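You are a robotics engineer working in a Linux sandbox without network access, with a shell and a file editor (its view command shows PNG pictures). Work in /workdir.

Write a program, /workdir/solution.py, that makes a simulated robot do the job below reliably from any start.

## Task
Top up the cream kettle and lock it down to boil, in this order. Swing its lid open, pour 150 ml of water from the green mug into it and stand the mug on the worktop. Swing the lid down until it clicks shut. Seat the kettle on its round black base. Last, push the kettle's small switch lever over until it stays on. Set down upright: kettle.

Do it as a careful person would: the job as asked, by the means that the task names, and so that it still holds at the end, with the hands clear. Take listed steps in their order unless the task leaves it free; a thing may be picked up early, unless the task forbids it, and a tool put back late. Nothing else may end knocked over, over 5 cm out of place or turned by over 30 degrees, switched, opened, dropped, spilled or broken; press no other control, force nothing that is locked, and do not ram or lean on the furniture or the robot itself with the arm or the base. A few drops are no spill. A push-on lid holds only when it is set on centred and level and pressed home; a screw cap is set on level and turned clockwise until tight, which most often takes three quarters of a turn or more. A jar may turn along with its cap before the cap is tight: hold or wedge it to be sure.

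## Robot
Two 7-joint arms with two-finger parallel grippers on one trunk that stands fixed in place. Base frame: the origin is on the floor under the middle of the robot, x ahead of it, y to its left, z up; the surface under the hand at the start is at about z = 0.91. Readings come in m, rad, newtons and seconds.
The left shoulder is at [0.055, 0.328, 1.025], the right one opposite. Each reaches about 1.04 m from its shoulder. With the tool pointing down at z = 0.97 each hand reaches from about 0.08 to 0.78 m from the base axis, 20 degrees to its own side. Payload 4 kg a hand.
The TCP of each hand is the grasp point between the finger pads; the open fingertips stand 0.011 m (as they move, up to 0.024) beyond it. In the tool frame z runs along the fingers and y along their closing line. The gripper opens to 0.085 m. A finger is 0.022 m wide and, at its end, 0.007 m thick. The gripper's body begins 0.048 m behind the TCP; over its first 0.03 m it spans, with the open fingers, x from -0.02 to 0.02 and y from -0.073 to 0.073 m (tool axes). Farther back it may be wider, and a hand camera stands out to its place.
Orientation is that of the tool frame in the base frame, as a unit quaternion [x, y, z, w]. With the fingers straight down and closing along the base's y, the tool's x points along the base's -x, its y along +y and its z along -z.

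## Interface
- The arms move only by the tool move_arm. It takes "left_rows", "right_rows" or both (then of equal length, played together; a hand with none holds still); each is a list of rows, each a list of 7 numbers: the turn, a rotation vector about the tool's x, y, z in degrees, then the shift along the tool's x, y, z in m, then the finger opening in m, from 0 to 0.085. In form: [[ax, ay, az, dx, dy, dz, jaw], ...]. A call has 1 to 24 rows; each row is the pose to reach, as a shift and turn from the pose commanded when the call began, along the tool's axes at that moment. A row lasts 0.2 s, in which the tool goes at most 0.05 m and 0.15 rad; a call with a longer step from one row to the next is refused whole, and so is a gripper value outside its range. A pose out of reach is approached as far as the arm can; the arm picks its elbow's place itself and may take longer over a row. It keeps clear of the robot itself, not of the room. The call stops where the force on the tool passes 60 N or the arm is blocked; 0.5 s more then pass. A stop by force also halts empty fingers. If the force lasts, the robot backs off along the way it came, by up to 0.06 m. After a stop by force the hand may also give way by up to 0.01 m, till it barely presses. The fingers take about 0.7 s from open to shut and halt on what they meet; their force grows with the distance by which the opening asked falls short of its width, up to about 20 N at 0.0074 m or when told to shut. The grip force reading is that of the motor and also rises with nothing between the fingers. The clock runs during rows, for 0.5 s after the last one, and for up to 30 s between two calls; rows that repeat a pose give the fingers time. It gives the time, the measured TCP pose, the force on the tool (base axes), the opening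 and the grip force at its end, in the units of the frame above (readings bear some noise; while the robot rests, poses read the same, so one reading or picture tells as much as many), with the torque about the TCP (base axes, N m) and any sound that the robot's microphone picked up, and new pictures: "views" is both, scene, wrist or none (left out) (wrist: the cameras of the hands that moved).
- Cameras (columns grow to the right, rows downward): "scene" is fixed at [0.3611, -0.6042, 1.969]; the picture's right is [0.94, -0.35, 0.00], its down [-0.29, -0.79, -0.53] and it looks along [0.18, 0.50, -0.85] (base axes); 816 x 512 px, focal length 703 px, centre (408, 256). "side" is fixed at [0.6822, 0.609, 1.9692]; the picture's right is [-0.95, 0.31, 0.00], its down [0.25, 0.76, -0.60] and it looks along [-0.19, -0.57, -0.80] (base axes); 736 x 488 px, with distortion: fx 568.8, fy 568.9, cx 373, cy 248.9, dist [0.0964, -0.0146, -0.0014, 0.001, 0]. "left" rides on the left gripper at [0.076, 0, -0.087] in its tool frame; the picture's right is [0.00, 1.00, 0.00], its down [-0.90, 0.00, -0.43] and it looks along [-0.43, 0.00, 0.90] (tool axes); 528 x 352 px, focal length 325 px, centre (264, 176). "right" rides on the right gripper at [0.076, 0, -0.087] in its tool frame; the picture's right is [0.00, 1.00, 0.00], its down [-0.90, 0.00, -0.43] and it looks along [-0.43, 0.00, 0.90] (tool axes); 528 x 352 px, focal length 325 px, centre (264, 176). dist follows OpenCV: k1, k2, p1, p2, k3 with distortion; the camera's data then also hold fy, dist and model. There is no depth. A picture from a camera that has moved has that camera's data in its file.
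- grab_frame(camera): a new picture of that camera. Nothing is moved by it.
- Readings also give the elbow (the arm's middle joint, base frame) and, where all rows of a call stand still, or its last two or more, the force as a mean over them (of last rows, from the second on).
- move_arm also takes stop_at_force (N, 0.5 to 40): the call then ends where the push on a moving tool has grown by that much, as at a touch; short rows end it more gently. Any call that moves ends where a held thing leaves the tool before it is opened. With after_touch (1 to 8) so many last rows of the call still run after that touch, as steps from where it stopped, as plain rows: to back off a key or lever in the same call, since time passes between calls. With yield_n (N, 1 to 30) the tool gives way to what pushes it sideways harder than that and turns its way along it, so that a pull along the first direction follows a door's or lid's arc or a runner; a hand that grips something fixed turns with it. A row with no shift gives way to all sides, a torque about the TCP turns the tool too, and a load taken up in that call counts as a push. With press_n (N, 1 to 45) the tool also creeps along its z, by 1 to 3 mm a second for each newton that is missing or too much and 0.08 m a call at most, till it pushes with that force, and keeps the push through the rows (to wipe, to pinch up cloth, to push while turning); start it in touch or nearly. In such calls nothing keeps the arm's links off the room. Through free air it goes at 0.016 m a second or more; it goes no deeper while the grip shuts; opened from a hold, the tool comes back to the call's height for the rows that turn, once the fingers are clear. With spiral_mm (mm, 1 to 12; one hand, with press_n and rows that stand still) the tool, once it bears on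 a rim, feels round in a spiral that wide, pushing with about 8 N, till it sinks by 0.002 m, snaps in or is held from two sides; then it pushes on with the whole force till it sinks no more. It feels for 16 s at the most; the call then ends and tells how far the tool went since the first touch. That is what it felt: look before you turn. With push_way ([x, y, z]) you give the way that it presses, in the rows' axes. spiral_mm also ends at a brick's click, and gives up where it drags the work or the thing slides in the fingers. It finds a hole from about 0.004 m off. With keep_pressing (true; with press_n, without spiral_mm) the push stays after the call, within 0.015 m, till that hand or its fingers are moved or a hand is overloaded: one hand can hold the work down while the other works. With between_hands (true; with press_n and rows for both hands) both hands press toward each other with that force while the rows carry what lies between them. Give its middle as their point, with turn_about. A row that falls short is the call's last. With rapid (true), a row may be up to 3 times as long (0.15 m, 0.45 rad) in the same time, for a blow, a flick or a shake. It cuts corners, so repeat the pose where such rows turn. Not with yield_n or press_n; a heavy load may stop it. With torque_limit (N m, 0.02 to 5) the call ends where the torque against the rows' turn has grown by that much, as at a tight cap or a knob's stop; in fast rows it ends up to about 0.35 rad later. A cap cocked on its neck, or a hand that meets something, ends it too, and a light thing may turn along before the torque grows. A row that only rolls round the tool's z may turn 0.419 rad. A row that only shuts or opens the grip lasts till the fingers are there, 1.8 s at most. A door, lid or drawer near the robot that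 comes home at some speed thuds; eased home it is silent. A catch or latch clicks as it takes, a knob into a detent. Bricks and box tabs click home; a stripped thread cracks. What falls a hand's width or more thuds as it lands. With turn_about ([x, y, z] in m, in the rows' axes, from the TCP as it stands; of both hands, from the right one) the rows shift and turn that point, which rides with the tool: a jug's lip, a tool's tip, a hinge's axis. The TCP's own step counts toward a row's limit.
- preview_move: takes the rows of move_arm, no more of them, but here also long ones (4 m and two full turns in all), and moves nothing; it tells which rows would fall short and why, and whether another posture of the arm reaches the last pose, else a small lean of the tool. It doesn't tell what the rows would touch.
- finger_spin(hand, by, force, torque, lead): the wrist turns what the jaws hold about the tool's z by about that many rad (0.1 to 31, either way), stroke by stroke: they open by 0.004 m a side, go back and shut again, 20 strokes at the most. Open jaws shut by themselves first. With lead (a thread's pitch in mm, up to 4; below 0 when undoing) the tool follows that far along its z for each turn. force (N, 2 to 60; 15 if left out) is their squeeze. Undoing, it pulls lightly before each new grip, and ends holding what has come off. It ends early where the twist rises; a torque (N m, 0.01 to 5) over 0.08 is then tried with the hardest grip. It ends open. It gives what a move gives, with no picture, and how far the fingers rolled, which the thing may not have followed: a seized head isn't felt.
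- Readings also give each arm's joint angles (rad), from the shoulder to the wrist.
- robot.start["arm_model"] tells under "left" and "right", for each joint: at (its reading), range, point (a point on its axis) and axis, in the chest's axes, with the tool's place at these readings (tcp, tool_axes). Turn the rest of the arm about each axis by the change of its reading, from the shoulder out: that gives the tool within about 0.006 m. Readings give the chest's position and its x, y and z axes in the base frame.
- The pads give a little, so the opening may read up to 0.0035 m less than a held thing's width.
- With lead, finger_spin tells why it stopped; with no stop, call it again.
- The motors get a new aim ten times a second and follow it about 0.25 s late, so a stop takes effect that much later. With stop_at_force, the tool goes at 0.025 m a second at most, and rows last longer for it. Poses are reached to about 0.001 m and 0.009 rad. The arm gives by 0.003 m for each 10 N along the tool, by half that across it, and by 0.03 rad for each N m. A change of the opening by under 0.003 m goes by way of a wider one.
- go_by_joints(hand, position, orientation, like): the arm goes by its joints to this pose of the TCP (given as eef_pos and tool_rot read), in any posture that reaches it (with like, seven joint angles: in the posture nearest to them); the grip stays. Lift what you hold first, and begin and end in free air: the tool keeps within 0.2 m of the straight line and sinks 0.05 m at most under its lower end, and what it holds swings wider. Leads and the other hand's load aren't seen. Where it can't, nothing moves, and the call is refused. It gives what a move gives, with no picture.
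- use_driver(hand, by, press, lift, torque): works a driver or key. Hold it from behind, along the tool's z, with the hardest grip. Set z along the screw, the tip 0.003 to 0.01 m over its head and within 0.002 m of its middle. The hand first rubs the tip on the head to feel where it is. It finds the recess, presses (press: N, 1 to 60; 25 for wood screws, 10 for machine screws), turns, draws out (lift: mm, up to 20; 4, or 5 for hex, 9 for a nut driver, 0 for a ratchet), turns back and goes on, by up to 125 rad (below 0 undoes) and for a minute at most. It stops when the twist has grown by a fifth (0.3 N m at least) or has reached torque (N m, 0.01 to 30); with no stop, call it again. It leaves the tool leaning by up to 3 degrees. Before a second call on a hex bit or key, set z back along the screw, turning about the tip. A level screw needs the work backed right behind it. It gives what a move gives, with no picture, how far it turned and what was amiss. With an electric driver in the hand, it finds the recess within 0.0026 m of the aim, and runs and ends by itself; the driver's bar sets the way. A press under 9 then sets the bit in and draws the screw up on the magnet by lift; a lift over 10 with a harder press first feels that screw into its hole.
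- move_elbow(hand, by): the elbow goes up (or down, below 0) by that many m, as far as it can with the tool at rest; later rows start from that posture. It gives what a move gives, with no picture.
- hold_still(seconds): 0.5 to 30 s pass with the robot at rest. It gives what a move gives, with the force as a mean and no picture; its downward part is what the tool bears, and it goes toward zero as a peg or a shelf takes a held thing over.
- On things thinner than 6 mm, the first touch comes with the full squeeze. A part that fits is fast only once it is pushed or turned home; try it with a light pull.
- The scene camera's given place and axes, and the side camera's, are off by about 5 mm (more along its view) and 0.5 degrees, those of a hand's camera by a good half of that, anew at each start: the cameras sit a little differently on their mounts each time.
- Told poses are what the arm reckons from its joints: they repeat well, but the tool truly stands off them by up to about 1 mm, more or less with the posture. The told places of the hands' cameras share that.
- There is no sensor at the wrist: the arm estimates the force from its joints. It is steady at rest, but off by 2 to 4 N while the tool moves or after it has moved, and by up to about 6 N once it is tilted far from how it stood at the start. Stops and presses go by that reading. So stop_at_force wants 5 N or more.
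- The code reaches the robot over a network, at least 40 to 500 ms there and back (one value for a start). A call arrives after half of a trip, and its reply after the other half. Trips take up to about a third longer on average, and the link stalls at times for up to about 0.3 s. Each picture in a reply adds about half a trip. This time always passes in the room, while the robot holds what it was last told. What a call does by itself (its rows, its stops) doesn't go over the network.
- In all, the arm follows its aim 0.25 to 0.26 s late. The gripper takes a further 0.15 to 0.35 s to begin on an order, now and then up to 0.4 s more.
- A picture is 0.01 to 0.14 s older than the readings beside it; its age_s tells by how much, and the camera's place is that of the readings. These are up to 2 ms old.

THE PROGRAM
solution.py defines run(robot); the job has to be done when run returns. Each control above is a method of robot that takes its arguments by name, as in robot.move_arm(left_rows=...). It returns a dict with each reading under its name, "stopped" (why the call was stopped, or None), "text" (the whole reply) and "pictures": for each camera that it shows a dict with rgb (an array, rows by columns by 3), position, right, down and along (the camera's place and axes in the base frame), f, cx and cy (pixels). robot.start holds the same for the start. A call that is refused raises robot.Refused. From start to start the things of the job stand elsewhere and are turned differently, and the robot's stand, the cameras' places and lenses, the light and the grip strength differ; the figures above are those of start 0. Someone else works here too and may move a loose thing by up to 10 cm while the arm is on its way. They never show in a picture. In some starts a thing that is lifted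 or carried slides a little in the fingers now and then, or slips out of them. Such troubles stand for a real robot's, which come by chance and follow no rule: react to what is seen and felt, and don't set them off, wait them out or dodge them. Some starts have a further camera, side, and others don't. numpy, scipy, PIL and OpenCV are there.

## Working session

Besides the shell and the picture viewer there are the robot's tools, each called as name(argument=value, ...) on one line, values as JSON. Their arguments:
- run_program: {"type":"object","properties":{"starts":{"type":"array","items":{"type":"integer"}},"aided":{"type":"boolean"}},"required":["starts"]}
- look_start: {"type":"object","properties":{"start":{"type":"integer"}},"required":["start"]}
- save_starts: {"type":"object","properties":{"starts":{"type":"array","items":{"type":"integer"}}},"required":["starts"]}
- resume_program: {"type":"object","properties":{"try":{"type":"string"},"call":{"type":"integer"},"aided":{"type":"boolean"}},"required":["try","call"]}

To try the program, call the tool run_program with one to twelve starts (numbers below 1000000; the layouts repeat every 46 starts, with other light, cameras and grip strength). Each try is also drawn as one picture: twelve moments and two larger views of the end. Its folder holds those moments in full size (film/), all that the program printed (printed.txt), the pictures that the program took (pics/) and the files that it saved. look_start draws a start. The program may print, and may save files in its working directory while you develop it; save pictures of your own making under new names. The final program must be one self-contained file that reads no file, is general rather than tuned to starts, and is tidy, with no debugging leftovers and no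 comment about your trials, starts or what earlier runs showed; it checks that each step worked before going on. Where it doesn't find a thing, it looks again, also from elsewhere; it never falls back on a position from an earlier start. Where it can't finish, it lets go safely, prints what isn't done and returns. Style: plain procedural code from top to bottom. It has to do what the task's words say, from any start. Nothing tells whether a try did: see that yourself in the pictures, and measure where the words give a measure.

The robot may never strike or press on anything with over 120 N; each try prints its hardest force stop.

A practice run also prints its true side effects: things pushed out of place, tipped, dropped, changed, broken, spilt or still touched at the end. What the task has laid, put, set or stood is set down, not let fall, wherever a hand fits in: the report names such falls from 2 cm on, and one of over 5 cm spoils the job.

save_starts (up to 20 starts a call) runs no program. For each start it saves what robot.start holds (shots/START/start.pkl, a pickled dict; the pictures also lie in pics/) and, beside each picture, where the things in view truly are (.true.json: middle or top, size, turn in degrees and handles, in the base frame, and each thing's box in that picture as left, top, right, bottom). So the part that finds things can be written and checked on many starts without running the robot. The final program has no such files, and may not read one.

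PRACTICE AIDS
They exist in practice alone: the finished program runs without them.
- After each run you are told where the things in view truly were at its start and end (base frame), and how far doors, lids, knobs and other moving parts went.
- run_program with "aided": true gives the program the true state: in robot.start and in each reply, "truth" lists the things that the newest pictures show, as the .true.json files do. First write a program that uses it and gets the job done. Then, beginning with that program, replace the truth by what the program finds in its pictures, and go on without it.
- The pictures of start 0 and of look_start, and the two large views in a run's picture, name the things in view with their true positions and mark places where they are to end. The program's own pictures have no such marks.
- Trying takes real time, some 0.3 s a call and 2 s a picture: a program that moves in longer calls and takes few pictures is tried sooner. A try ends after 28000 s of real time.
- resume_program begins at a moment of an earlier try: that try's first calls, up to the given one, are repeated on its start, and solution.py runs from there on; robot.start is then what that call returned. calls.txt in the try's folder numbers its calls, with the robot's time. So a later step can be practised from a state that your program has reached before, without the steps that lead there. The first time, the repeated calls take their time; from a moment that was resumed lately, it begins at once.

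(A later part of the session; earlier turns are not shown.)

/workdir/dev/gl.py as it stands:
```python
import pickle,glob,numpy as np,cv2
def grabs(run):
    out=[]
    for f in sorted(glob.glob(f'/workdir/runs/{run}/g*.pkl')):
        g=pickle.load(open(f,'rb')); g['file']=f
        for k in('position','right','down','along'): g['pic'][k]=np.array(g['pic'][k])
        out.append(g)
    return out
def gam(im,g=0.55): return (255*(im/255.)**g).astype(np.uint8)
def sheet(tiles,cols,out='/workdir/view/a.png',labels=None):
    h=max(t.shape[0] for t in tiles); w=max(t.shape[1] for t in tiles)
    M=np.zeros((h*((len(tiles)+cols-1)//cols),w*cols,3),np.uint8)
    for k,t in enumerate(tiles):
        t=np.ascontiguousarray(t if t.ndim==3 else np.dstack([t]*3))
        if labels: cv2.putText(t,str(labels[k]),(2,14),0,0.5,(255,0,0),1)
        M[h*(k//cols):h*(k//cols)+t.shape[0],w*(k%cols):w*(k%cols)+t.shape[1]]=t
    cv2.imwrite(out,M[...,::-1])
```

```bash
cd /workdir/dev; cat src/50_see.py
```

```text
# ---------------------------------------------------------------- what things look like
# A thing is drawn as convex parts, each a tint and a cloud of corners.

def lathe(*profile):
    """Corners of a round part, from its radii and heights."""
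    return np.vstack([radius * heading(degrees_range(0, 350, 10)) + height * UP for radius, height in profile])


def box(low, high):
    return np.array(list(itertools.product(*zip(low, high))))


def tubes(tint, line, radius):
    ball = lathe(*radius * heading(degrees_range(-90, 90, 30))[:, :2])[::3]
    return [(tint, np.vstack([a + ball, b + ball])) for a, b in zip(line[:-1], line[1:])]


def moved(pose, parts):
    return [(tint, apply(pose, corners)) for tint, corners in parts]


def lever_pose(kettle, lever):
    return kettle @ make_pose(turn=UP * LEVER_BEARING) @ turn_about(LEVER_PIVOT, LEFT * lever)


@functools.cache
def drawings(lid, lever):
    """The parts of each thing in its own frame, the round ones first."""
    rim = lathe((0.06, KETTLE_RIM_Z))
    cover = np.maximum(lathe((0.0595, 0.197), (0.0595, 0.2), (0.04, 0.206), (0.01, 0.209)), [-0.04, -1, 0])
    paddle = LEVER_PADDLE + box((-0.018, -0.012, -0.006), (0.01, 0.012, 0))
    ear = 0.032 * heading(degrees_range(-90, 90, 30))[:, [0, 2, 1]] + [0.0395, 0, 0.054]
    return {"kitchen": [("bright", box((0, -1.5, 0), (0.62, 0, 0))), ("dark", SINK)],
            "mug": [("green", lathe((0.036, 0), (0.04, MUG_HEIGHT))), ("light", lathe(MUG_RIM)),
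                    *tubes("green", ear, 0.0055)],
            "mill": [("brown", lathe((0.028, 0), (0.017, 0.12))), ("brown", lathe((0.02, 0.125), (0.02, 0.165)))],
            "kettle": [("dark", lathe((KETTLE_RADIUS, 0), (KETTLE_RADIUS, 0.013))), ("cream", lathe((0.0765, 0.013), (0.06, 0.19))),
                       ("dark", rim), ("dark", np.vstack([rim[15:22], [-0.077, 0, 0.194]])),
                       *tubes("dark", KETTLE_HANDLE, 0.0115), ("dark", apply(lever_pose(np.eye(4), lever), paddle)),
                       ("dark", apply(lid_pose(np.eye(4), lid), cover))],
            "base": [("dark", lathe((BASE_RADIUS, 0), (BASE_RADIUS, BASE_RIM_Z)))]}


def blinds(bot):
    """The parts of the robot and of the kitchen that may hide things."""
    microwave = [("blind", box((0.09, 0.08, 0), (0.5, 0.55, 0.21)))]
    parts = moved(bot.things["kitchen"], microwave) if "kitchen" in bot.things else []
    for hand in HANDS:
        _, (points,), _ = forward(bot.arm[hand], bot.joints[hand])
        half, tip = bot.width[hand] / 2, fingertip(max(bot.width[hand], 0))
        pad = box((-0.013, half - 0.002, tip - 0.04), (0.013, half + 0.012, tip + 0.002))
        links = np.vstack([box((-0.017, half - 0.002, tip - 0.045), (0.017, half + 0.028, tip - 0.035)),
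                           box((-0.021, 0, -0.09), (0.021, 0.068, -0.08))])
        fingers = [("blind", corners * [1, side, 1]) for corners in (pad, links) for side in (-1, 1)]
        camera = ("blind", box((0.03, -0.025, -0.17), (0.1, 0.025, -0.088)))
        parts += moved(bot.tool[hand], [*fingers, camera, ("blind", lathe((0.04, -0.08), (0.055, -0.3)))])
        parts += tubes("blind", points[[1, 3, 5]], 0.06)
    return parts


# ---------------------------------------------------------------- edges in pictures

def take_view(bot, camera):
    """A new picture without colour cast or distortion, and the camera's pose (x right, y down, z along)."""
    shot = bot.robot.grab_frame(camera=camera)["pictures"][camera]
    lens = np.array([[shot["f"], 0, shot["cx"] - 0.5], [0, shot.get("fy", shot["f"]), shot["cy"] - 0.5], [0, 0, 1]])
    rgb = cv2.undistort(np.float32(shot["rgb"]), lens, np.array(shot.get("dist", [0.0] * 5)))
    rgb = cv2.GaussianBlur(rgb, (0, 0), 0.7)
    grey = rgb.mean(2, keepdims=True)
    cast = bot.casts.setdefault(camera, np.median((rgb / (grey + 1))[grey[..., 0] >= np.median(grey)], axis=0))
    pose = pose_along(shot["position"], shot["along"], np.array(shot["right"]))
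    return SimpleNamespace(rgb=rgb / cast, lens=lens, pose=pose,
                           doubt=HAND_CAMERA_DOUBT if camera in HANDS else FIXED_CAMERA_DOUBT)


def depth_of(view, points):
    return (points - place(view.pose)) @ axis(view.pose, 2)


def project(view, points):
    rays = (points - place(view.pose)) @ view.pose[:3, :3] @ view.lens.T
    return np.float32(rays[..., :2] / np.maximum(rays[..., 2:], 1e-4))


def colours_at(view, points):
    """The colours at rows of points; outside the picture they are not numbers."""
    return cv2.remap(view.rgb, project(view, points), None, cv2.INTER_LINEAR, borderValue=[np.nan] * 3)


def numbers_at(view, canvas, points):
    return cv2.remap(canvas, project(view, points), None, cv2.INTER_NEAREST, borderValue=1)


def outline(view, things, hiding=(), faint=False):
    """The edges that the things' parts would show: points, directions across them, tints, and the things' numbers."""
    eye, canvas = place(view.pose), np.zeros(view.rgb.shape[:2], np.uint8)
    parts = [(owner, *part) for owner, parts in enumerate([*things, hiding]) for part in parts]
    parts.sort(key=lambda part: -np.linalg.norm(part[2].mean(0) - eye) - (part[1] == "bright"))
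    rows = [np.zeros((0, 8))]
    for number, (owner, tint, corners) in enumerate(parts, 2):
        corners = corners[depth_of(view, corners) > 0.03]
        if len(corners) > 2:
            loop = corners[cv2.convexHull(project(view, corners), returnPoints=False)[:, 0]]
            cv2.fillConvexPoly(canvas, np.int32(8 * project(view, loop)), number, shift=3)
            sides = np.roll(loop, -1, 0) - loop
            ends = np.cumsum(np.linalg.norm(sides, axis=1))
            stations = np.arange(0.002, ends[-1] * (tint != "blind"), 0.02 if ends[-1] > 1 else 0.004)
            side = np.searchsorted(ends, stations)
            points = loop[side] + sides[side] + unit(sides[side]) * (stations - ends[side])[:, None]
            rows.append(np.column_stack([points, unit(np.cross(sides[side], points - eye)),
                                         np.tile([number, owner], (len(side), 1))]))
    points, across, (numbers, owners) = np.vstack(rows)[:, :3], np.vstack(rows)[:, 3:6], np.vstack(rows)[:, 6:].T
    grain = depth_of(view, points) / view.lens[0, 0]
    tints = np.array([TINTS[tint] for tint in ("light", "blind", *(part[1] for part in parts))])
    inner, outer = (numbers_at(view, canvas, np.array([[eye, *(points + side * grain[:, None] * across)]]))[0, 1:]
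                    for side in (-0.6, 1.3))
    steps = tints[inner] - tints[outer]
    shown = (inner == numbers) & (np.abs(steps).sum(1) > 0) & ((steps != TINTS["cream"]).any(1) | faint)
    return SimpleNamespace(points=points[shown], across=across[shown], tints=steps[shown], grain=grain[shown],
                           owners=owners[shown].astype(int), canvas=canvas)


def find_edges(view, edges, reach):
    """How far off each point of an outline the picture's edge lies, and how plainly it shows (0 to 1)."""
    if not len(edges.points):
        return np.zeros((2, 0))
    offsets, gap = np.linspace(-reach, reach, 33), np.maximum(1.5 * edges.grain, reach / 16)[:, None]
    inner, outer = (colours_at(view, edges.points[:, None] + (offsets + side * gap)[..., None] * edges.across[:, None])
                    for side in (-1, 1))
    light = np.nan_to_num(np.maximum(inner, outer).mean(2)).max(1, keepdims=True) + 10
    contrast = np.nan_to_num(((inner - outer) * edges.tints[:, None]).sum(2)) / light
    best = (contrast * (1 - 0.3 * (offsets / reach) ** 2)).argmax(1)
    return offsets[best], np.clip(4 * contrast[np.arange(len(best)), best] - 0.5, 0, 1) * (best % 32 > 0)


def evidence(views, parts, others, reach):
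    """The number of points of the parts' outlines that have an edge near them, less those that have none."""
    outlines = [(view, outline(view, [parts], others)) for view in views]
    return sum((2 * find_edges(view, edges, reach)[1] - 1)[edges.owners == 0].sum() for view, edges in outlines)


def adjusted(pose, change):
    """The pose shifted by the first three numbers and turned on the spot by the last three."""
    return make_pose(change[:3]) @ turn_about(place(pose), change[3:]) @ pose


def fit(views, poses, parts, doubts, hiding=(), reaches=(0.018, 0.009, 0.005, 0.003)):
    """Move things and cameras, within their doubts, till the outlines lie on the pictures' edges.

    Gives the things' poses, the views, and for each thing how many points of its outline fit and do not fit.
    """
    count, doubts = len(poses), np.concatenate([*doubts, *(view.doubt for view in views)])
    changes = np.zeros((count + len(views), 6))
    for reach in reaches:
        things = [moved(adjusted(*pair), drawing) for *pair, drawing in zip(poses, changes, parts)]
        found = []
        for number, view in enumerate(views, count):
            view = changed(view, pose=adjusted(view.pose, changes[number]))
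            edges = outline(view, things, hiding)
            rates = np.zeros((len(edges.points), *changes.shape))
            for column, sign, centre in ((edges.owners, 1, place(np.array(poses))[edges.owners]), (number, -1, place(view.pose))):
                rates[np.arange(len(rates)), column] = sign * np.hstack([edges.across, np.cross(edges.points - centre, edges.across)])
            found.append([rates.reshape(-1, changes.size), *find_edges(view, edges, reach), edges.grain, edges.owners])
        rates, offsets, plain, grain, owners = map(np.concatenate, zip(*found))
        wanted, misses, noise = offsets + rates @ changes.ravel(), 0 * offsets, np.hypot(0.0005, 0.4 * grain)
        for leeway in reach * np.array([1, 0.5, 0.3, 0.2, 0.1]):
            weighted = (rates * doubts).T * plain / (3 * noise) ** 2 / (1 + (misses / (leeway + noise)) ** 2) ** 2
            changes = doubts * np.linalg.solve(weighted @ (rates * doubts) + np.eye(len(doubts)), weighted @ wanted)
            misses, changes = wanted - rates @ changes, changes.reshape(-1, 6)
    fitting = plain * (np.abs(misses) < 0.001 + 2 * noise)
    return ([adjusted(*pair) for pair in zip(poses, changes)],
            [changed(view, pose=adjusted(view.pose, change)) for view, change in zip(views, changes[count:])],
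            np.column_stack([np.bincount(owners, share, count) for share in (fitting, 1 - fitting)]))


def search(bot, views, name, others):
    """The pose on the worktop's level at which a thing's outline shows best, beside the other things."""
    parts, hiding = drawings(bot.lid, bot.lever)[name], blinds(bot)
    for other, pose in others.items():
        hiding += [("blind", corners) for _, corners in moved(pose, drawings(bot.lid, bot.lever)[other])]
    middle = standing(0.3, 0.3) if name == "kitchen" else standing(0.6, -0.05)
    spots = place(middle) + np.mgrid[-0.45:0.45:0.008, -0.5:0.5:0.008, 0:1].reshape(3, -1).T
    scores = np.zeros(len(spots))
    for view in views:
        edges, hidden = outline(view, [moved(middle, parts[:ROUND_PARTS[name]])], faint=True), outline(view, [], hiding).canvas
        some = slice(0, None, len(edges.points) // 60 + 1)
        if len(edges.points):
            turns = (bearing(spots - place(view.pose)) - bearing(place(middle) - place(view.pose))) * (name != "kitchen")
            turns = np.swapaxes(Rotation.from_rotvec(UP * turns[:, None]).as_matrix(), 1, 2)
            sides = [spots[:, None] + (edges.points - place(middle) + side * edges.across)[some] @ turns
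                     for side in (-0.007, 0.007)]
            inner, outer = (colours_at(view, points) for points in sides)
            contrast = ((inner - outer) * edges.tints[some]).sum(2) / (np.maximum(inner, outer).sum(2) / 3 + 10)
            shown = numbers_at(view, hidden, sides[0]) == 0
            scores += (np.nan_to_num(np.clip(contrast, -0.3, 0.7) - 0.1) * shown).mean(1)
    poses = [standing(*spots[scores.argmax(), :2], yaw)
             for yaw in degrees_range(0, 350 * (len(parts) > ROUND_PARTS[name]), 10)]
    return max(poses, key=lambda pose: evidence(views, moved(pose, parts), hiding, 0.009))


# ---------------------------------------------------------------- finding things

def off_base(things):
    return np.linalg.norm((place(things["kettle"]) - place(things["base"]))[:2])


def refit(bot, views, things, carried):
    """Fit the loose things at once and tell how the lid stands; gives the poses of those that the pictures bear out."""
    names, parts, hiding = list(things), drawings(bot.lid, bot.lever), blinds(bot)
    doubts = {name: ROUND_DOUBT if name in ("base", "mill") else STANDING_DOUBT for name in names}
    doubts.update(dict.fromkeys(carried.keys() & doubts, CARRIED_DOUBT))
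    if {"kettle", "base"} <= things.keys() - carried and off_base(things) < 2 * BASE_RADIUS:
        doubts["kettle"] = LOOSE_DOUBT
    poses, views, counts = fit(views, list(things.values()), [parts[name] for name in names], doubts.values(), hiding)
    if "kettle" in names and counts[names.index("kettle"), 0] > 80:
        *body, lid = moved(poses[names.index("kettle")], drawings(LID_OPEN, bot.lever)["kettle"])
        bot.lid = LID_OPEN * (evidence(views, [lid], body + hiding, 0.005) + 10 * np.sign(bot.lid - 0.1) > 0)
    return {name: pose for name, pose, (good, bad) in zip(names, poses, counts)
            if good > 1.5 * bad + (-10 if name in bot.things else 20)}


def observe(bot, **carried):
    """Take pictures, and find again what is no longer where it was; gives the poses, also of what is carried."""
    views = [take_view(bot, camera) for camera in bot.cameras]
    if "kitchen" not in bot.things:
        bot.things = refit(bot, views, {"kitchen": search(bot, views, "kitchen", {})}, carried)
    known = {name: pose for name, pose in {**bot.things, **carried}.items() if name != "kitchen"}
    seen = known and refit(bot, views, known, carried)
    lost = [name for name in LOOSE_THINGS if name not in {**carried, **seen}]
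    for name in lost:
        bot.things.pop(name, None)
        seen[name] = search(bot, views, name, {**carried, **seen})
    if lost:
        seen = refit(bot, views, seen, carried)
    bot.things.update({name: pose for name, pose in seen.items() if name not in carried})
    return seen


def missing(bot):
    return [name for name in ("kitchen", "kettle", "mug", "base") if name not in bot.things]


def survey(bot):
    """Find the things of the job, and look from other places for those that do not show."""
    observe(bot)
    for x, y in itertools.product((0.45, 0.7), (0.2, -0.25)):
        if missing(bot):
            with contextlib.suppress(Setback):
                begin(bot, best_plan(bot, plan_view, [x, y, WORKTOP_Z], 0.55), "worktop")
            observe(bot)
    if missing(bot):
        raise Setback("no " + " and no ".join(missing(bot)) + " is in sight")


def look(bot, name, planned, leeway=0.025, **carried):
    """Make sure that a thing is still about where a plan has it."""
    seen = observe(bot, **carried)
    distance, angle = gap_between(planned, seen.get(name, np.eye(4)))
    if distance > leeway or angle > 0.25:
        raise Setback(f"the {name} is not where it was")
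    return seen


def gauge(bot, hand, mug):
    """The pose of the mug in the fingers, near the one given, and how many millilitres it holds."""
    views, doubt = [changed(take_view(bot, hand), doubt=np.zeros(6))], LOOSE_DOUBT[:5] + [0]
    rim, water = [("rim", lathe(MUG_RIM))], [("water", lathe((MUG_BORE, 0)))]
    fits = [fit(views, [raised(mug, -sunk)], [rim], [doubt], (), (0.012, 0.008, 0.004, 0.002, 0.001)) for sunk in (0, 0.012)]
    (mug,), _, ((good, _),) = max(fits, key=lambda result: result[2][0, 0])
    if good < 15:
        raise Setback("the mug's rim does not show between the fingers")
    levels = [make_pose(apply(mug, UP * level)) for level in np.arange(MUG_FLOOR_Z, 0.085, 0.002)]
    surface = max(levels, key=lambda pose: evidence(views, moved(pose, water), (), 0.0012))
    blue = views[0].rgb[..., 2]
    glints = ndimage.binary_dilation(blue > 1.1 * ndimage.grey_opening(blue, 7), iterations=3)
    views[0].rgb[glints] = np.nan
    (surface,), _, _ = fit(views, [surface], [water], [LEVEL_DOUBT], (), (0.003, 0.002, 0.001))
    level = place(np.linalg.inv(mug) @ surface)[2]
    return mug, 1e6 * np.pi * MUG_BORE ** 2 * (level - MUG_FLOOR_Z)


def flat_grid(reach):
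    """A level square of points, a millimetre apart."""
    x, y = np.mgrid[-reach:reach + 1, -reach:reach + 1] / 1000
    return np.stack([x, y, 0 * x], -1)


def lamp_is_lit(bot, hand):
    """Whether the hand's camera shows a bright dot on the lever's paddle, with dark all round it."""
    paddle = apply(lever_pose(bot.things["kettle"], LEVER_ON), LEVER_PADDLE + flat_grid(20))
    blue = np.nan_to_num(colours_at(take_view(bot, hand), paddle)[..., 2])
    ring = np.abs(np.linalg.norm(flat_grid(7), axis=-1) - 0.0065) < 0.0007
    return (blue > 1.5 * ndimage.maximum_filter(blue, footprint=ring, mode="constant", cval=255) + 30).any()


def find_cord(bot, hand):
    """Points of the base's cord: where it meets the rim, and where it runs across the dish."""
    (base,), (view,), _ = fit([take_view(bot, hand)], [bot.things["base"]], [drawings(0, 0)["base"]],
                              [ROUND_DOUBT], blinds(bot))
    grid = flat_grid(120)
    radii = np.linalg.norm(grid, axis=-1)
    grey = np.sqrt(np.nan_to_num(colours_at(view, place(base) + BASE_RIM_Z * UP + grid).mean(2)))
    thin_and_dark = cv2.morphologyEx(grey, cv2.MORPH_BLACKHAT, np.ones((11, 11)))
    meets = bearing(grid).flat[np.argmax(ndimage.uniform_filter(thin_and_dark * (abs(radii - 0.099) < 0.006), 15))]
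    meets += np.clip(0.5 * wrap(meets - plug_bearing(bot)), -0.5, 0.5)
    xx, xy, yy = (ndimage.gaussian_filter(grey, 2, order) for order in ((2, 0), (1, 1), (0, 2)))
    ridges = ndimage.gaussian_filter(np.hypot(xx - yy, 2 * xy), 2)
    patches, _ = ndimage.label((ridges > max(0.008, 2.4 * np.median(ridges[radii < 0.064]))) & (radii < 0.064))
    across = (patches > 0) & (np.bincount(patches.ravel())[patches] > 300)
    return np.vstack([0.075 * heading(meets), grid[across][::10]])
```

```bash
cd /workdir; for i in $(ls shots | sort -n); do echo -n "$i:$(ls shots/$i/pics 2>/dev/null | grep -c side.png) "; done; echo; cat dev/build.sh; cat dev/dbg.py dev/spyrun.py dev/watch.py; cat /tmp/p.py /tmp/seat.py; cat dev/ev.sh dev/st.sh dev/lg.sh
```

```text
0:1 1:1 2:1 3:1 4:1 5:1 6:1 7:1 8:1 9:1 10:1 11:1 12:1 13:1 14:1 15:1 16:1 17:1 18:1 19:1 20:1 21:1 22:1 23:1 24:1 25:1 26:1 27:1 28:1 29:1 30:1 31:1 32:1 33:1 34:1 35:1 
#!/bin/bash
# build.sh [extra dev files...]  : concatenates dev/src/*.py (+ extras) into solution.py
cd /workdir; python3 - "$@" <<'P'
import sys,glob
parts=[open(f).read().strip('\n') for f in sorted(glob.glob('dev/src/*.py'))+sys.argv[1:]]
open('solution.py','w').write('\n\n\n'.join(parts)+'\n')
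P
python3 -m py_compile solution.py
# ---- development only
import builtins as _b, time as _time, pickle as _pickle, sys as _sys
_log=open('log.txt','w')
np.set_printoptions(suppress=True,precision=4,linewidth=200)
def dbg(*a): _b.print(*a,file=_log,flush=True)
TRUTH={}
def _things(r):
    for t in r.get('truth',None) or []:
        TRUTH[t['name']+(' top' if 'top' in t else '')]=t
class Spy:
    def __init__(s,robot):
        s.r=robot; s.start=dict(robot.start); s.t0=_time.time()
        if 'arm_model' not in s.start: dbg('no arm model'); s.start['arm_model']=_pickle.load(open('/workdir/shots/0/start.pkl','rb'))['arm_model']
        s.Refused=robot.Refused; s.n=0; s.hs=HANDS; _things(robot.start); s.last=robot.start
    def __getattr__(s,name):
        def call(**k):
            who=[]; f=_sys._getframe(1)
            while f and f.f_code.co_name!='run': who.append(f.f_code.co_name); f=f.f_back
            who=[w for w in who if w not in('play','glide','travel','go_to','<listcomp>','<genexpr>')][:2]
            try: r=getattr(s.r,name)(**k)
            except s.Refused as e: dbg('  REFUSED',name,who,e); raise
            s.n+=1; _things(r)
            if name=='grab_frame':
                _pickle.dump(dict(cam=k['camera'],pic=dict(r['pictures'][k['camera']]),last={a:b for a,b in s.last.items() if a not in('pictures','truth')},truth=dict(TRUTH),fresh=[t['name'] for t in r.get('truth',None) or []],who=who),open(f"g{s.n:03d}_{k['camera']}.pkl",'wb'))
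            if 't' in r:
                s.last=r
                hs=[k['hand']] if 'hand' in k else [h for h in HANDS if h+'_rows' in k] or s.hs
                s.hs=hs
                extra=[l for l in r['text'].split('\n') if not l.startswith(('left_','right_','chest','t:','left joints','right joints','stops so','hardest'))]
                for h in hs:
                    dbg(f"  #{s.n} {r['t']} ({_time.time()-s.t0:.0f}) {name[:2]} {'<'.join(who)} {h[0]}",r[h+'_eef_pos'],'F',r.get(h+'_mean force',r[h+'_ft_force']),'T',r[h+'_wrist_torque'],'w',r[h+'_gripper_width'],r[h+'_finger_force'],*(['dq',np.abs(np.array(k['like'])-r[h+'_joint angles']).max().round(2)] if 'like' in k else []),'q',np.round(r[h+'_joint angles'],2).tolist(),*extra)
            return r
        return call
KP=np.array([[0.0315,0,0.098],[0.1251,0,0.113],[0.0616,0,0.199],[0.0359,-0.0625,0.022],[-0.0128,0,0.222]])
def true_kettle():
    T=TRUTH; M=KP.copy(); M[4]=apply(turn_about(HINGE,LEFT*np.radians(T['kettle lid']['now'])),M[4])
    P=np.array([T['kettle']['centre'],T['kettle']['handles'][0],T['kettle lid']['pivot'],T['kettle switch']['pivot'] if 'kettle switch' in T else [0,0,0],T['kettle lid']['handles'][0]])
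    if abs(np.linalg.norm(P[3]-P[0])-np.linalg.norm(M[3]-M[0]))>0.0015 or abs(np.linalg.norm(P[3]-P[1])-np.linalg.norm(M[3]-M[1]))>0.0015: P=P[[0,1,2,4]];M=M[[0,1,2,4]]
    R=Rotation.align_vectors(P-P.mean(0),M-M.mean(0))[0]
    if T['kettle']['tilt']==0: R=Rotation.from_euler('z',R.as_euler('ZYX')[0])
    return make_pose(P.mean(0)-R.apply(M.mean(0)),R.as_rotvec())
def show(pose): return f"{place(pose).round(4)} ypr {Rotation.from_matrix(pose[:3,:3]).as_euler('ZYX',degrees=True).round(1)}"
def true_things():
    T=TRUTH; m=T['mug']; y=np.radians(m['yaw']); c=np.array(m['centre'])-0.019*heading(y)
    C=np.array(T['microwave power dial']['centre'])-[0.36,0.527,0]+[0.228,0.3785,0]
    mill=T['pepper mill']['centre'] if 'pepper mill' in T else C+[0.52,-0.388,0]
    return dict(kettle=true_kettle(),mug=standing(c[0],c[1],y),base=standing(*T['kettle base top']['top'][:2]),kitchen=standing(C[0],C[1]),mill=standing(*mill[:2]))
def preload(s):
    import json
    for c in['left','right','side','scene']: _things(dict(truth=json.load(open(f'/workdir/shots/{s}/pics/000_{c}.true.json'))['things']))
_run=run; _wake=wake; PRESET={}; MAXFAIL=[2]
def wake(robot):
    bot=_wake(robot); vars(bot).update(PRESET); return bot
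def print(*a,**k):
    _b.print(*a,**k); dbg('PRINT',*a)
    if str(a[0]).startswith('Could not'):
        MAXFAIL[0]-=1
        if MAXFAIL[0]<0: raise KeyboardInterrupt
def run(robot):
    try: _run(Spy(robot))
    except KeyboardInterrupt: _b.print('dev abort')
# ---- development only: log what the vision finds against the truth
_observe,_gauge,_lamp,_note_cord,_steer,_begin=observe,gauge,lamp_is_lit,note_cord,steer_kettle,begin
def _e(a,b):
    d=(place(a)-place(b))*1000; r=np.degrees(turn_between(b,a)); return d,r
def observe(bot,**c):
    t=_time.process_time(); seen=_observe(bot,**c); out=[]
    try: T=true_things()
    except KeyError: T={}
    for n,p in {**bot.things,**seen}.items():
        if n in T and not (n=='mug' and c.keys()&{'mug'}):
            d,r=_e(p,T[n]); out.append(f"{n[:3]} {d[0]:.0f},{d[1]:.0f}"+(f",{d[2]:.0f} t{np.hypot(*r[:2]):.1f}" if n=='kettle' and abs(d[2])+np.hypot(*r[:2])>0.15 else '')+(f" y{r[2]:.1f}" if n in('kettle','mug') else ''))
        elif n not in T: out.append(f"{n[:3]} {place(p)[0]:.3f},{place(p)[1]:.3f}"+(f" y{np.degrees(yaw_of(p)):.0f}" if n in('kettle','mug') else ''))
    if not missing(bot) and off_base(bot.things)<0.1: out.append(f"OFFSEAT {off_seat(bot)*1000:.1f}"+(f" true {off_seat(changed(bot,things=T))*1000:.1f}" +' '+show(T['kettle'])+_tb() if T else ''))
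    dbg('    SEE',' | '.join(out),'lid',round(np.degrees(bot.lid)),TRUTH.get('kettle lid',{}).get('now'),*(['MISSING',*[n for n in('kitchen',*LOOSE_THINGS) if n not in {**bot.things,**seen} or n in c and n not in seen]] if len(bot.things)<5 or c.keys()-seen.keys() else []),f'{_time.process_time()-t:.1f}s')
    return seen
def gauge(bot,hand,mug):
    m,w=_gauge(bot,hand,mug); d,r=_e(m,mug); dbg('    GAUGE',f'{w:.1f} ml',d.round(1),r.round(1)); return m,w
def lamp_is_lit(bot,hand):
    r=_lamp(bot,hand); dbg('    LAMP',r); return r
def note_cord(bot,cord):
    _note_cord(bot,cord); dbg('    CORD',len(cord),bot.landing,round(1000*np.linalg.norm(bot.landing)),_tb())
def steer_kettle(*a):
    r=_steer(*a); dbg('    STEER',round(r*1000,1),_tb(),show(true_kettle()) if TRUTH else ''); return r
def begin(bot,plan,name):
    dbg('BEGIN',_sys._getframe(1).f_code.co_name.replace('reach',_sys._getframe(2).f_code.co_name),getattr(plan,'hand','-'),round(plan.cost,1)); _begin(bot,plan,name)
def _tb():
    b=TRUTH.get('kettle base top'); return f" B{b['top']} {b['yaw']}" if b else ''
MAXFAIL[0]=4
MAXFAIL[0]=2
PRESET.update(poured=150,clicks=1)
TRIES=6
#!/bin/bash
# ev.sh run : events only
grep -E "^(BEGIN|PRINT|    (SEE|GAUGE|LAMP|CORD|STEER)|  REFUSED)|heard|stopped" /workdir/runs/$1/log.txt | sed -e 's/ q \[[^]]*\]//; s/ T \[[^]]*\]//; s/; the commanded pose is now the measured one//; s/: the force on the tool changed by as much as was asked/ touch/' | tr -s ' ' | cut -c1-${2:-200}
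#!/bin/bash
for r in "$@"; do echo "== $r"; ./ev.sh $r 400 | awk '/OFFSEAT/{l=$0; next} /BEGIN|PRINT/{if(l)print l; l=""} /STEER/{l=""} /BEGIN (nudge|carry|switch|slide|take)|CORD|STEER|PRINT|MISSING|stopped|LAMP/{print}' | sed -e 's/SEE kit.*| ket/ket/; s/ lid 0 -*0.0 0..s//' | cut -c1-190; done
#!/bin/bash
# lg.sh [run dir] [width]: compact log without travel
d=${1:-$(ls -d /workdir/runs/* | tail -1)}
sed -e 's/ q \[[^]]*\]//; s/ T \[[^]]*\]//; s/; the commanded pose is now the measured one//' $d/log.txt | tr -s ' ' | sed -z 's/\n K / K /g' | grep -v " go swing.* dq 0\.[01][0-9]*$" | cut -c1-${2:-230}
```

```bash
cd /workdir; cat dev/t_o.py dev/vis.py dev/sub.py; cat dev/t_b.py; ls runs/023_start13 | head -30
```

```text
# t_o.py run who nth... : replay the observations of a run offline and draw the fits
from vis import *
def groups(run):
    G=[g for g in gl.grabs(run) if g['who'][1]=='observe']; n=len({g['cam'] for g in G})
    return [G[i:i+n] for i in range(0,len(G),n)]
def setup(run,k,cams=None):
    A=groups(run); bot,T=from_grabs(A[0],0); [S.take_view(bot,c) for c in bot.cameras]; casts=bot.casts
    bot,T=from_grabs(A[k],0); bot.casts=casts; bot.things=dict(T); bot.lid=S.LID_OPEN*(S.TRUTH['kettle lid']['now']>40)
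    if cams: bot.cameras=cams
    return bot,T
def draw(bot,T,size=380):
    V=[S.take_view(bot,c) for c in bot.cameras]; names=['kettle','base','mug','mill']; D=S.drawings(bot.lid,0)
    P,V,cnt=S.fit(V,[T[n] for n in names],[D[n] for n in names],[S.CARRIED_DOUBT,S.ROUND_DOUBT,S.STANDING_DOUBT,S.ROUND_DOUBT],S.blinds(bot))
    print([err(p,T[n]) for p,n in zip(P,names)],cnt.round().tolist())
    return [overlay(v,[S.moved(p,D[n]) for p,n in zip(P[:2],names)],S.blinds(bot),size,True) for v in V]
if __name__=='__main__':
    run=sys.argv[1]; A=groups(run); ks=[k for k,a in enumerate(A) if a[-1]['truth']['kettle']['centre'][2]>1.02]; print(ks)
    tiles=[]
    for i in sys.argv[2:]: tiles+=draw(*setup(run,ks[int(i)]))
    gl.sheet(tiles,4)
# offline harness for the vision
import sys,time,os; sys.path.insert(0,'/workdir/dev')
from mock import *
import gl,cv2
S=load_solution()
class Fake:
    def __init__(s,start,pics): s.start=start; s.pics=pics
    def grab_frame(s,camera): return dict(pictures={camera:s.pics[camera]})
def bare(start,pics,last):
    bot=S.SimpleNamespace(robot=Fake(start,pics),arm={h:S.read_arm(start,h) for h in S.HANDS},joints={},tool={},width={},force={},clicks=0,things={},lid=0.0,lever=0.0,cameras=list(pics),mounts={},casts={},cord=None,plan=None)
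    S.note(bot,last); bot.jaw=dict(bot.width); return bot
def from_start(s,cams=('scene','side','left','right')):
    st=start_of(s); S.TRUTH.clear(); S._things(st)
    return bare(st,{c:st['pictures'][c] for c in cams},st),S.true_things()
def from_grabs(G,s):
    S.TRUTH.clear(); S.TRUTH.update(G[-1]['truth'])
    return bare(start_of(0),{g['cam']:g['pic'] for g in G},G[-1]['last']),S.true_things()
R19=[2,32,33,3,6,12,18,10,24,7,8,27]
def overlay(view,things,hiding=(),scale=2,crop=None,reach=0.003,g=0.7):
    e=S.outline(view,things,hiding); off,pl=S.find_edges(view,e,reach); px=S.project(view,e.points)
    im=gl.gam(np.clip(view.rgb,0,255),g); o=np.zeros(2)
    if crop is not None and len(px):
        q=px if crop is True else px[e.owners==crop]
        if len(q):
            o=np.maximum(q.min(0)-8,0).astype(int); hi=(q.max(0)+8).astype(int); im=im[o[1]:hi[1],o[0]:hi[0]]
    if scale>20: scale=scale/max(im.shape[:2])
    im=cv2.resize(im,None,fx=scale,fy=scale,interpolation=cv2.INTER_CUBIC)
    for p,a in zip((px-o+0.5)*scale-0.5,pl): cv2.circle(im,(int(round(p[0])),int(round(p[1]))),1,(0,255,255) if a>0.5 else (255,0,0),-1)
    return im
def err(a,b): return np.r_[(S.place(a)-S.place(b))[:2]*1000,np.degrees(S.wrap(S.yaw_of(a)-S.yaw_of(b)))].round(1)
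def png_view(f,width=0.085):
    """a hand camera's picture alone: view, tool pose and finger blinds"""
    import cam
    c=cam.load('/workdir/runs/'+f.replace('/','/pics/')+'.png'); st=start_of(0); bot=bare(st,{'left':c},st); v=S.take_view(bot,'left')
    p0=st['pictures']['left']; cam0=S.pose_along(p0['position'],p0['along'],np.array(p0['right']))
    tool=v.pose@np.linalg.inv(cam0)@bot.tool['left']; bot.tool['left']=tool; bot.width['left']=width
    return v,tool,S.blinds(bot)[:4],bot
def sub(p,*pairs):
    p='/workdir/dev/src/'+p; s=open(p).read()
    for a,b in zip(pairs[::2],pairs[1::2]):
        assert s.count(a)==1,(p,a,s.count(a)); s=s.replace(a,b)
    open(p,'w').write(s)
def redef(p,name,text):
    import re
    p='/workdir/dev/src/'+p; s=open(p).read().rstrip('\n')+'\n\n\n'
    m=re.search(r'^def '+name+r'\(.*?\n\n\n',s,re.S|re.M); assert m,name
    open(p,'w').write((s[:m.start()]+(text.strip('\n')+'\n\n\n' if text else '')+s[m.end():]).rstrip('\n')+'\n')
import gl,sys,numpy as np,cv2
tiles=[];lab=[]
for run in sys.argv[1:]:
    last=None
    for g in gl.grabs(run):
        b=g['truth'].get('kettle base top')
        if b and (b['top'],b['yaw'])!=last: last=(b['top'],b['yaw']); print(run,g['file'][-14:],last,g['who'])
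        if 'find_cord' in g['who'] or run[:3] in('020','021') and g['file']==gl.grabs(run)[-1]['file']:
            c=g['pic']; P=np.array(b['top'])+np.mgrid[0.25:-0.15:300j,0.15:-0.25:300j,0.006:1:1j][...,0].transpose(1,2,0)-c['position']
            z=P@c['along']; im=cv2.remap(c['rgb'],np.float32(c['cx']+c['f']*(P@c['right'])/z),np.float32(c['cy']+c['f']*(P@c['down'])/z),cv2.INTER_LINEAR)
            tiles.append(gl.gam(im,0.5)); lab.append(run+f" {b['yaw']}")
gl.sheet(tiles,5,labels=lab)
calls.txt
film
film.png
g007_scene.pkl
g008_right.pkl
g009_left.pkl
g010_side.pkl
g014_scene.pkl
g015_right.pkl
g016_left.pkl
g017_side.pkl
g019_scene.pkl
g020_right.pkl
g021_left.pkl
g022_side.pkl
g031_scene.pkl
g032_right.pkl
g033_left.pkl
g034_side.pkl
g039_scene.pkl
g040_right.pkl
g041_left.pkl
g042_side.pkl
g043_left.pkl
g047_scene.pkl
g048_right.pkl
g049_left.pkl
g050_side.pkl
g052_scene.pkl
g053_right.pkl
```

```bash
cd /workdir/dev; ./build.sh; wc -l ../solution.py
```

```text
1639 ../solution.py
```

save_starts(starts=[47,100,463,4605,46001,920004])

```text
shots/47: start.pkl, pics/000_scene.true.json, pics/000_right.true.json, pics/000_left.true.json, pics/000_side.true.json
shots/100: start.pkl, pics/000_scene.true.json, pics/000_right.true.json, pics/000_left.true.json, pics/000_side.true.json
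shots/463: start.pkl, pics/000_scene.true.json, pics/000_right.true.json, pics/000_left.true.json, pics/000_side.true.json
shots/4605: start.pkl, pics/000_scene.true.json, pics/000_right.true.json, pics/000_left.true.json, pics/000_side.true.json
shots/46001: start.pkl, pics/000_scene.true.json, pics/000_right.true.json, pics/000_left.true.json, pics/000_side.true.json
shots/920004: start.pkl, pics/000_scene.true.json, pics/000_right.true.json, pics/000_left.true.json, pics/000_side.true.json
```

run_program(starts=[47,50])

```text
start 47: the program ran to its end; ended at 606 s after 273 calls; force stops 0; side effects: none; picture: runs/025_start47/film.png
truly, at the start (base frame, m): kettle lid middle [0.801, -0.296, 1.109], turned to -0.0 degrees (shut 0.0, open 82.0); mug middle [0.474, 0.078, 0.957], turned 60.0 degrees; kettle middle [0.773, -0.299, 1.008], turned -172.0 degrees; left kitchen unit worktop top [0.588, -0.047, 0.91], turned -90.0 degrees; kettle base top [0.78, 0.168, 0.927], turned 114.0 degrees; kettle switch middle [0.736, -0.207, 0.932], turned to -0.0 degrees (shut 0.0, open 14.0); microwave power dial middle [0.41, 0.477, 1.044], turned to 180.0 degrees (shut 0.0, open 180.0); microwave timer dial middle [0.41, 0.477, 0.947], turned to 0.0 degrees (shut 0.0, open 300.0); microwave door middle [0.438, 0.706, 0.991], turned to 0.0 degrees (shut 0.0, open 100.0)
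truly, at the end (base frame, m): kettle lid middle [0.781, 0.165, 1.125], turned to -0.0 degrees (shut 0.0, open 82.0); mug middle [0.544, 0.192, 0.957], turned 42.0 degrees; kettle middle [0.785, 0.137, 1.024], turned -80.0 degrees; left kitchen unit worktop top [0.588, -0.047, 0.91], turned -90.0 degrees; kettle switch middle [0.694, 0.098, 0.939], turned to 14.0 degrees (shut 0.0, open 14.0); microwave power dial middle [0.41, 0.477, 1.044], turned to 180.0 degrees (shut 0.0, open 180.0); microwave timer dial middle [0.41, 0.477, 0.947], turned to 0.0 degrees (shut 0.0, open 300.0); microwave door middle [0.438, 0.706, 0.991], turned to 0.0 degrees (shut 0.0, open 100.0)
truly, parts that move: kettle lid turns from 0 (shut) to 82 (open) degrees: -0 at the start, -0 to 82 on the way, -0 at the end; kettle switch turns from 0 (shut) to 14 (open) degrees: -0 at the start, -0 to 14 on the way, 14 at the end; microwave power dial turns from 0 (shut) to 180 (open) degrees: 180 at the start, 180 to 180 on the way, 180 at the end; microwave timer dial turns from 0 (shut) to 300 (open) degrees: 0 at the start, 0 to 0 on the way, 0 at the end; microwave door turns from 0 (shut) to 100 (open) degrees: 0 at the start, 0 to 0 on the way, 0 at the end; tap spout turns from 0 (shut) to 60 (open) degrees: 0 at the start, 0 to 0 on the way, 0 at the end
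Done, with 149 ml poured.

start 50: the program ran to its end; ended at 676 s after 298 calls; force stops 0; side effects: none; picture: runs/025_start50/film.png
truly, at the start (base frame, m): kettle lid middle [0.523, -0.244, 1.109], turned to -0.0 degrees (shut 0.0, open 82.0); mug middle [0.577, 0.23, 0.957], turned -121.0 degrees; kettle middle [0.535, -0.218, 1.008], turned 65.0 degrees; left kitchen unit worktop top [0.738, -0.097, 0.91], turned -90.0 degrees; kettle base top [0.826, 0.058, 0.927], turned 132.0 degrees; kettle switch middle [0.633, -0.237, 0.932], turned to -0.0 degrees (shut 0.0, open 14.0); microwave power dial middle [0.56, 0.427, 1.044], turned to 180.0 degrees (shut 0.0, open 180.0); microwave timer dial middle [0.56, 0.427, 0.947], turned to 0.0 degrees (shut 0.0, open 300.0); microwave door middle [0.588, 0.656, 0.991], turned to 0.0 degrees (shut 0.0, open 100.0)
truly, at the end (base frame, m): kettle lid middle [0.829, 0.054, 1.125], turned to -0.0 degrees (shut 0.0, open 82.0); mug middle [0.541, 0.191, 0.957], turned 40.0 degrees; kettle middle [0.823, 0.026, 1.024], turned -100.0 degrees; left kitchen unit worktop top [0.738, -0.097, 0.91], turned -90.0 degrees; kettle switch middle [0.725, 0.02, 0.939], turned to 14.0 degrees (shut 0.0, open 14.0); microwave power dial middle [0.56, 0.427, 1.044], turned to 180.0 degrees (shut 0.0, open 180.0); microwave timer dial middle [0.56, 0.427, 0.947], turned to 0.0 degrees (shut 0.0, open 300.0); microwave door middle [0.588, 0.656, 0.991], turned to 0.0 degrees (shut 0.0, open 100.0)
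truly, parts that move: kettle lid turns from 0 (shut) to 82 (open) degrees: -0 at the start, -0 to 82 on the way, -0 at the end; kettle switch turns from 0 (shut) to 14 (open) degrees: -0 at the start, -0 to 14 on the way, 14 at the end; microwave power dial turns from 0 (shut) to 180 (open) degrees: 180 at the start, 180 to 180 on the way, 180 at the end; microwave timer dial turns from 0 (shut) to 300 (open) degrees: 0 at the start, 0 to 0 on the way, 0 at the end; microwave door turns from 0 (shut) to 100 (open) degrees: 0 at the start, 0 to 0 on the way, 0 at the end
Done, with 152 ml poured.
```

```bash
cd /workdir/dev; cp -r src src_v3
```

```text
(no output)
```

View /workdir/runs/025_start47/film.png

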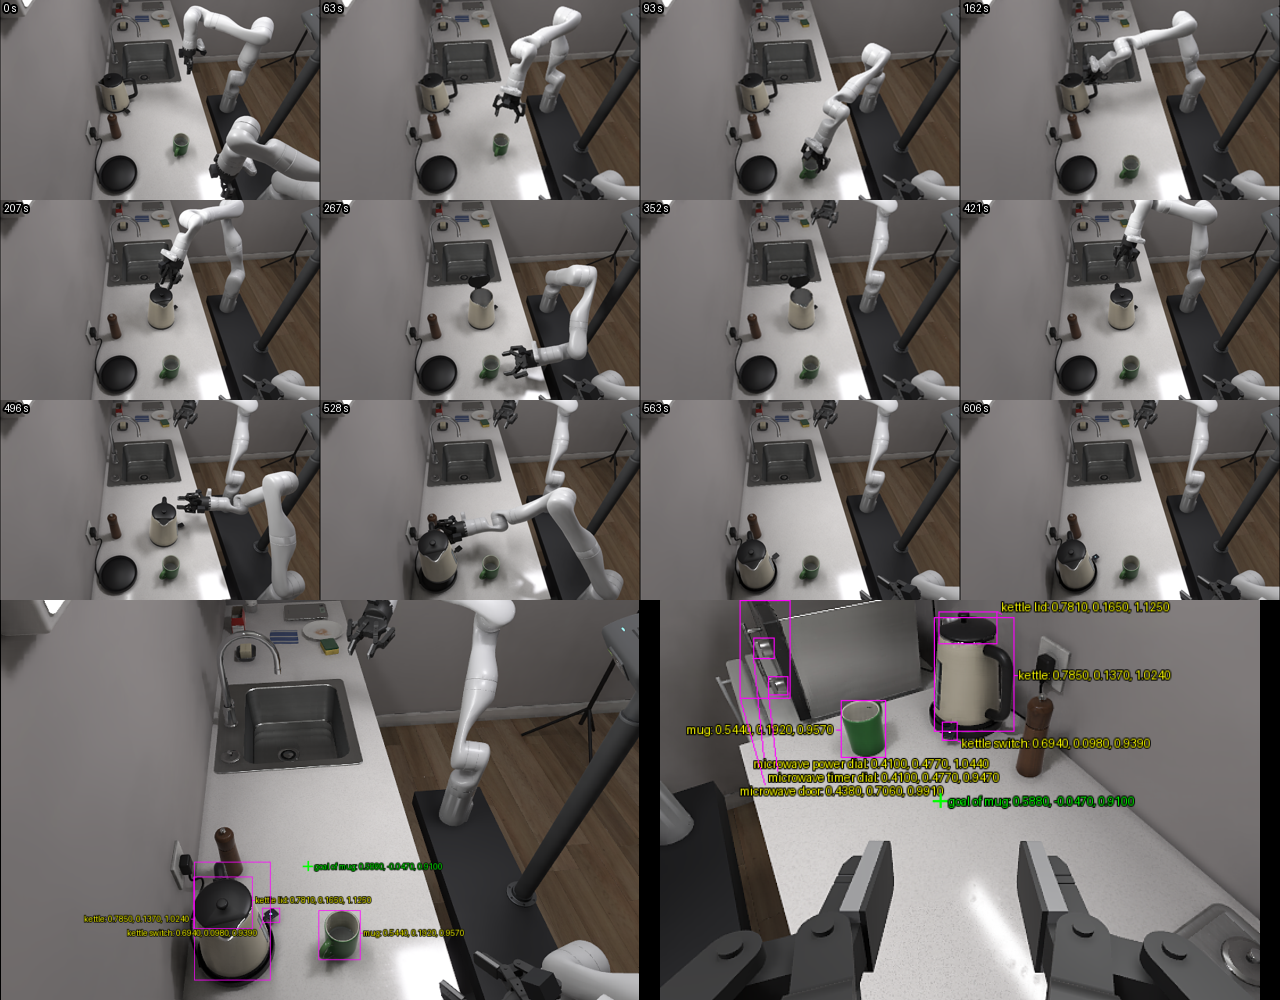

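```bash
cd /workdir; ls runs/023_start13 | grep -v pkl; cd dev; python3 t_b.py 020_start18 020_start2 020_start33 021_start13 021_start2 021_start18 022_start2 022_start3 023_start2 023_start13 023_start33 023_start18 | awk '{r=$1; if(r!=p){if(l)print l; print $0; p=r}; l=$0} END{print l}' | cut -c1-90
```

```text
calls.txt
film
film.png
log.txt
pics
printed.txt
solution.py
020_start18 /g005_left.pkl ([0.808, 0.084, 0.927], 2.0) []
020_start18 /g005_left.pkl ([0.808, 0.084, 0.927], 2.0) []
020_start2 /g004_left.pkl ([0.772, 0.141, 0.927], -132.0) []
020_start2 /g017_left.pkl ([0.845, 0.176, 0.927], -180.0) []
020_start33 /g005_left.pkl ([0.799, 0.271, 0.927], -162.0) []
020_start33 /g018_left.pkl ([0.856, 0.295, 0.927], 153.0) []
021_start13 /g007_left.pkl ([0.607, 0.008, 0.926], -29.0) []
021_start13 /g017_left.pkl ([0.534, 0.008, 0.927], 38.0) []
021_start2 /g007_left.pkl ([0.728, 0.126, 0.926], -162.0) []
021_start2 /g017_left.pkl ([0.611, 0.078, 0.927], 146.0) []
021_start18 /g007_left.pkl ([0.741, 0.135, 0.926], 23.0) []
021_start18 /g017_left.pkl ([0.661, 0.157, 0.927], 75.0) []
022_start2 g007_scene.pkl ([0.772, 0.141, 0.927], -132.0) ['take_view', 'observe']
022_start2 g523_scene.pkl ([0.706, 0.014, 0.927], -40.0) ['take_view', 'observe']
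022_start3 g007_scene.pkl ([0.856, 0.246, 0.927], -178.0) ['take_view', 'observe']
022_start3 g301_scene.pkl ([0.91, 0.277, 0.927], 152.0) ['take_view', 'observe']
023_start2 g007_scene.pkl ([0.772, 0.141, 0.927], -132.0) ['take_view', 'observe']
023_start2 g064_scene.pkl ([0.808, 0.223, 0.927], -77.0) ['take_view', 'observe']
023_start13 g007_scene.pkl ([0.642, 0.0, 0.927], -64.0) ['take_view', 'observe']
023_start13 g139_scene.pkl ([0.609, 0.075, 0.927], -24.0) ['take_view', 'observe']
023_start33 g007_scene.pkl ([0.799, 0.271, 0.927], -162.0) ['take_view', 'observe']
023_start33 g134_scene.pkl ([0.702, 0.277, 0.927], 152.0) ['take_view', 'observe']
023_start18 g007_scene.pkl ([0.808, 0.084, 0.927], 2.0) ['take_view', 'observe']
023_start18 g007_scene.pkl ([0.808, 0.084, 0.927], 2.0) ['take_view', 'observe']
```

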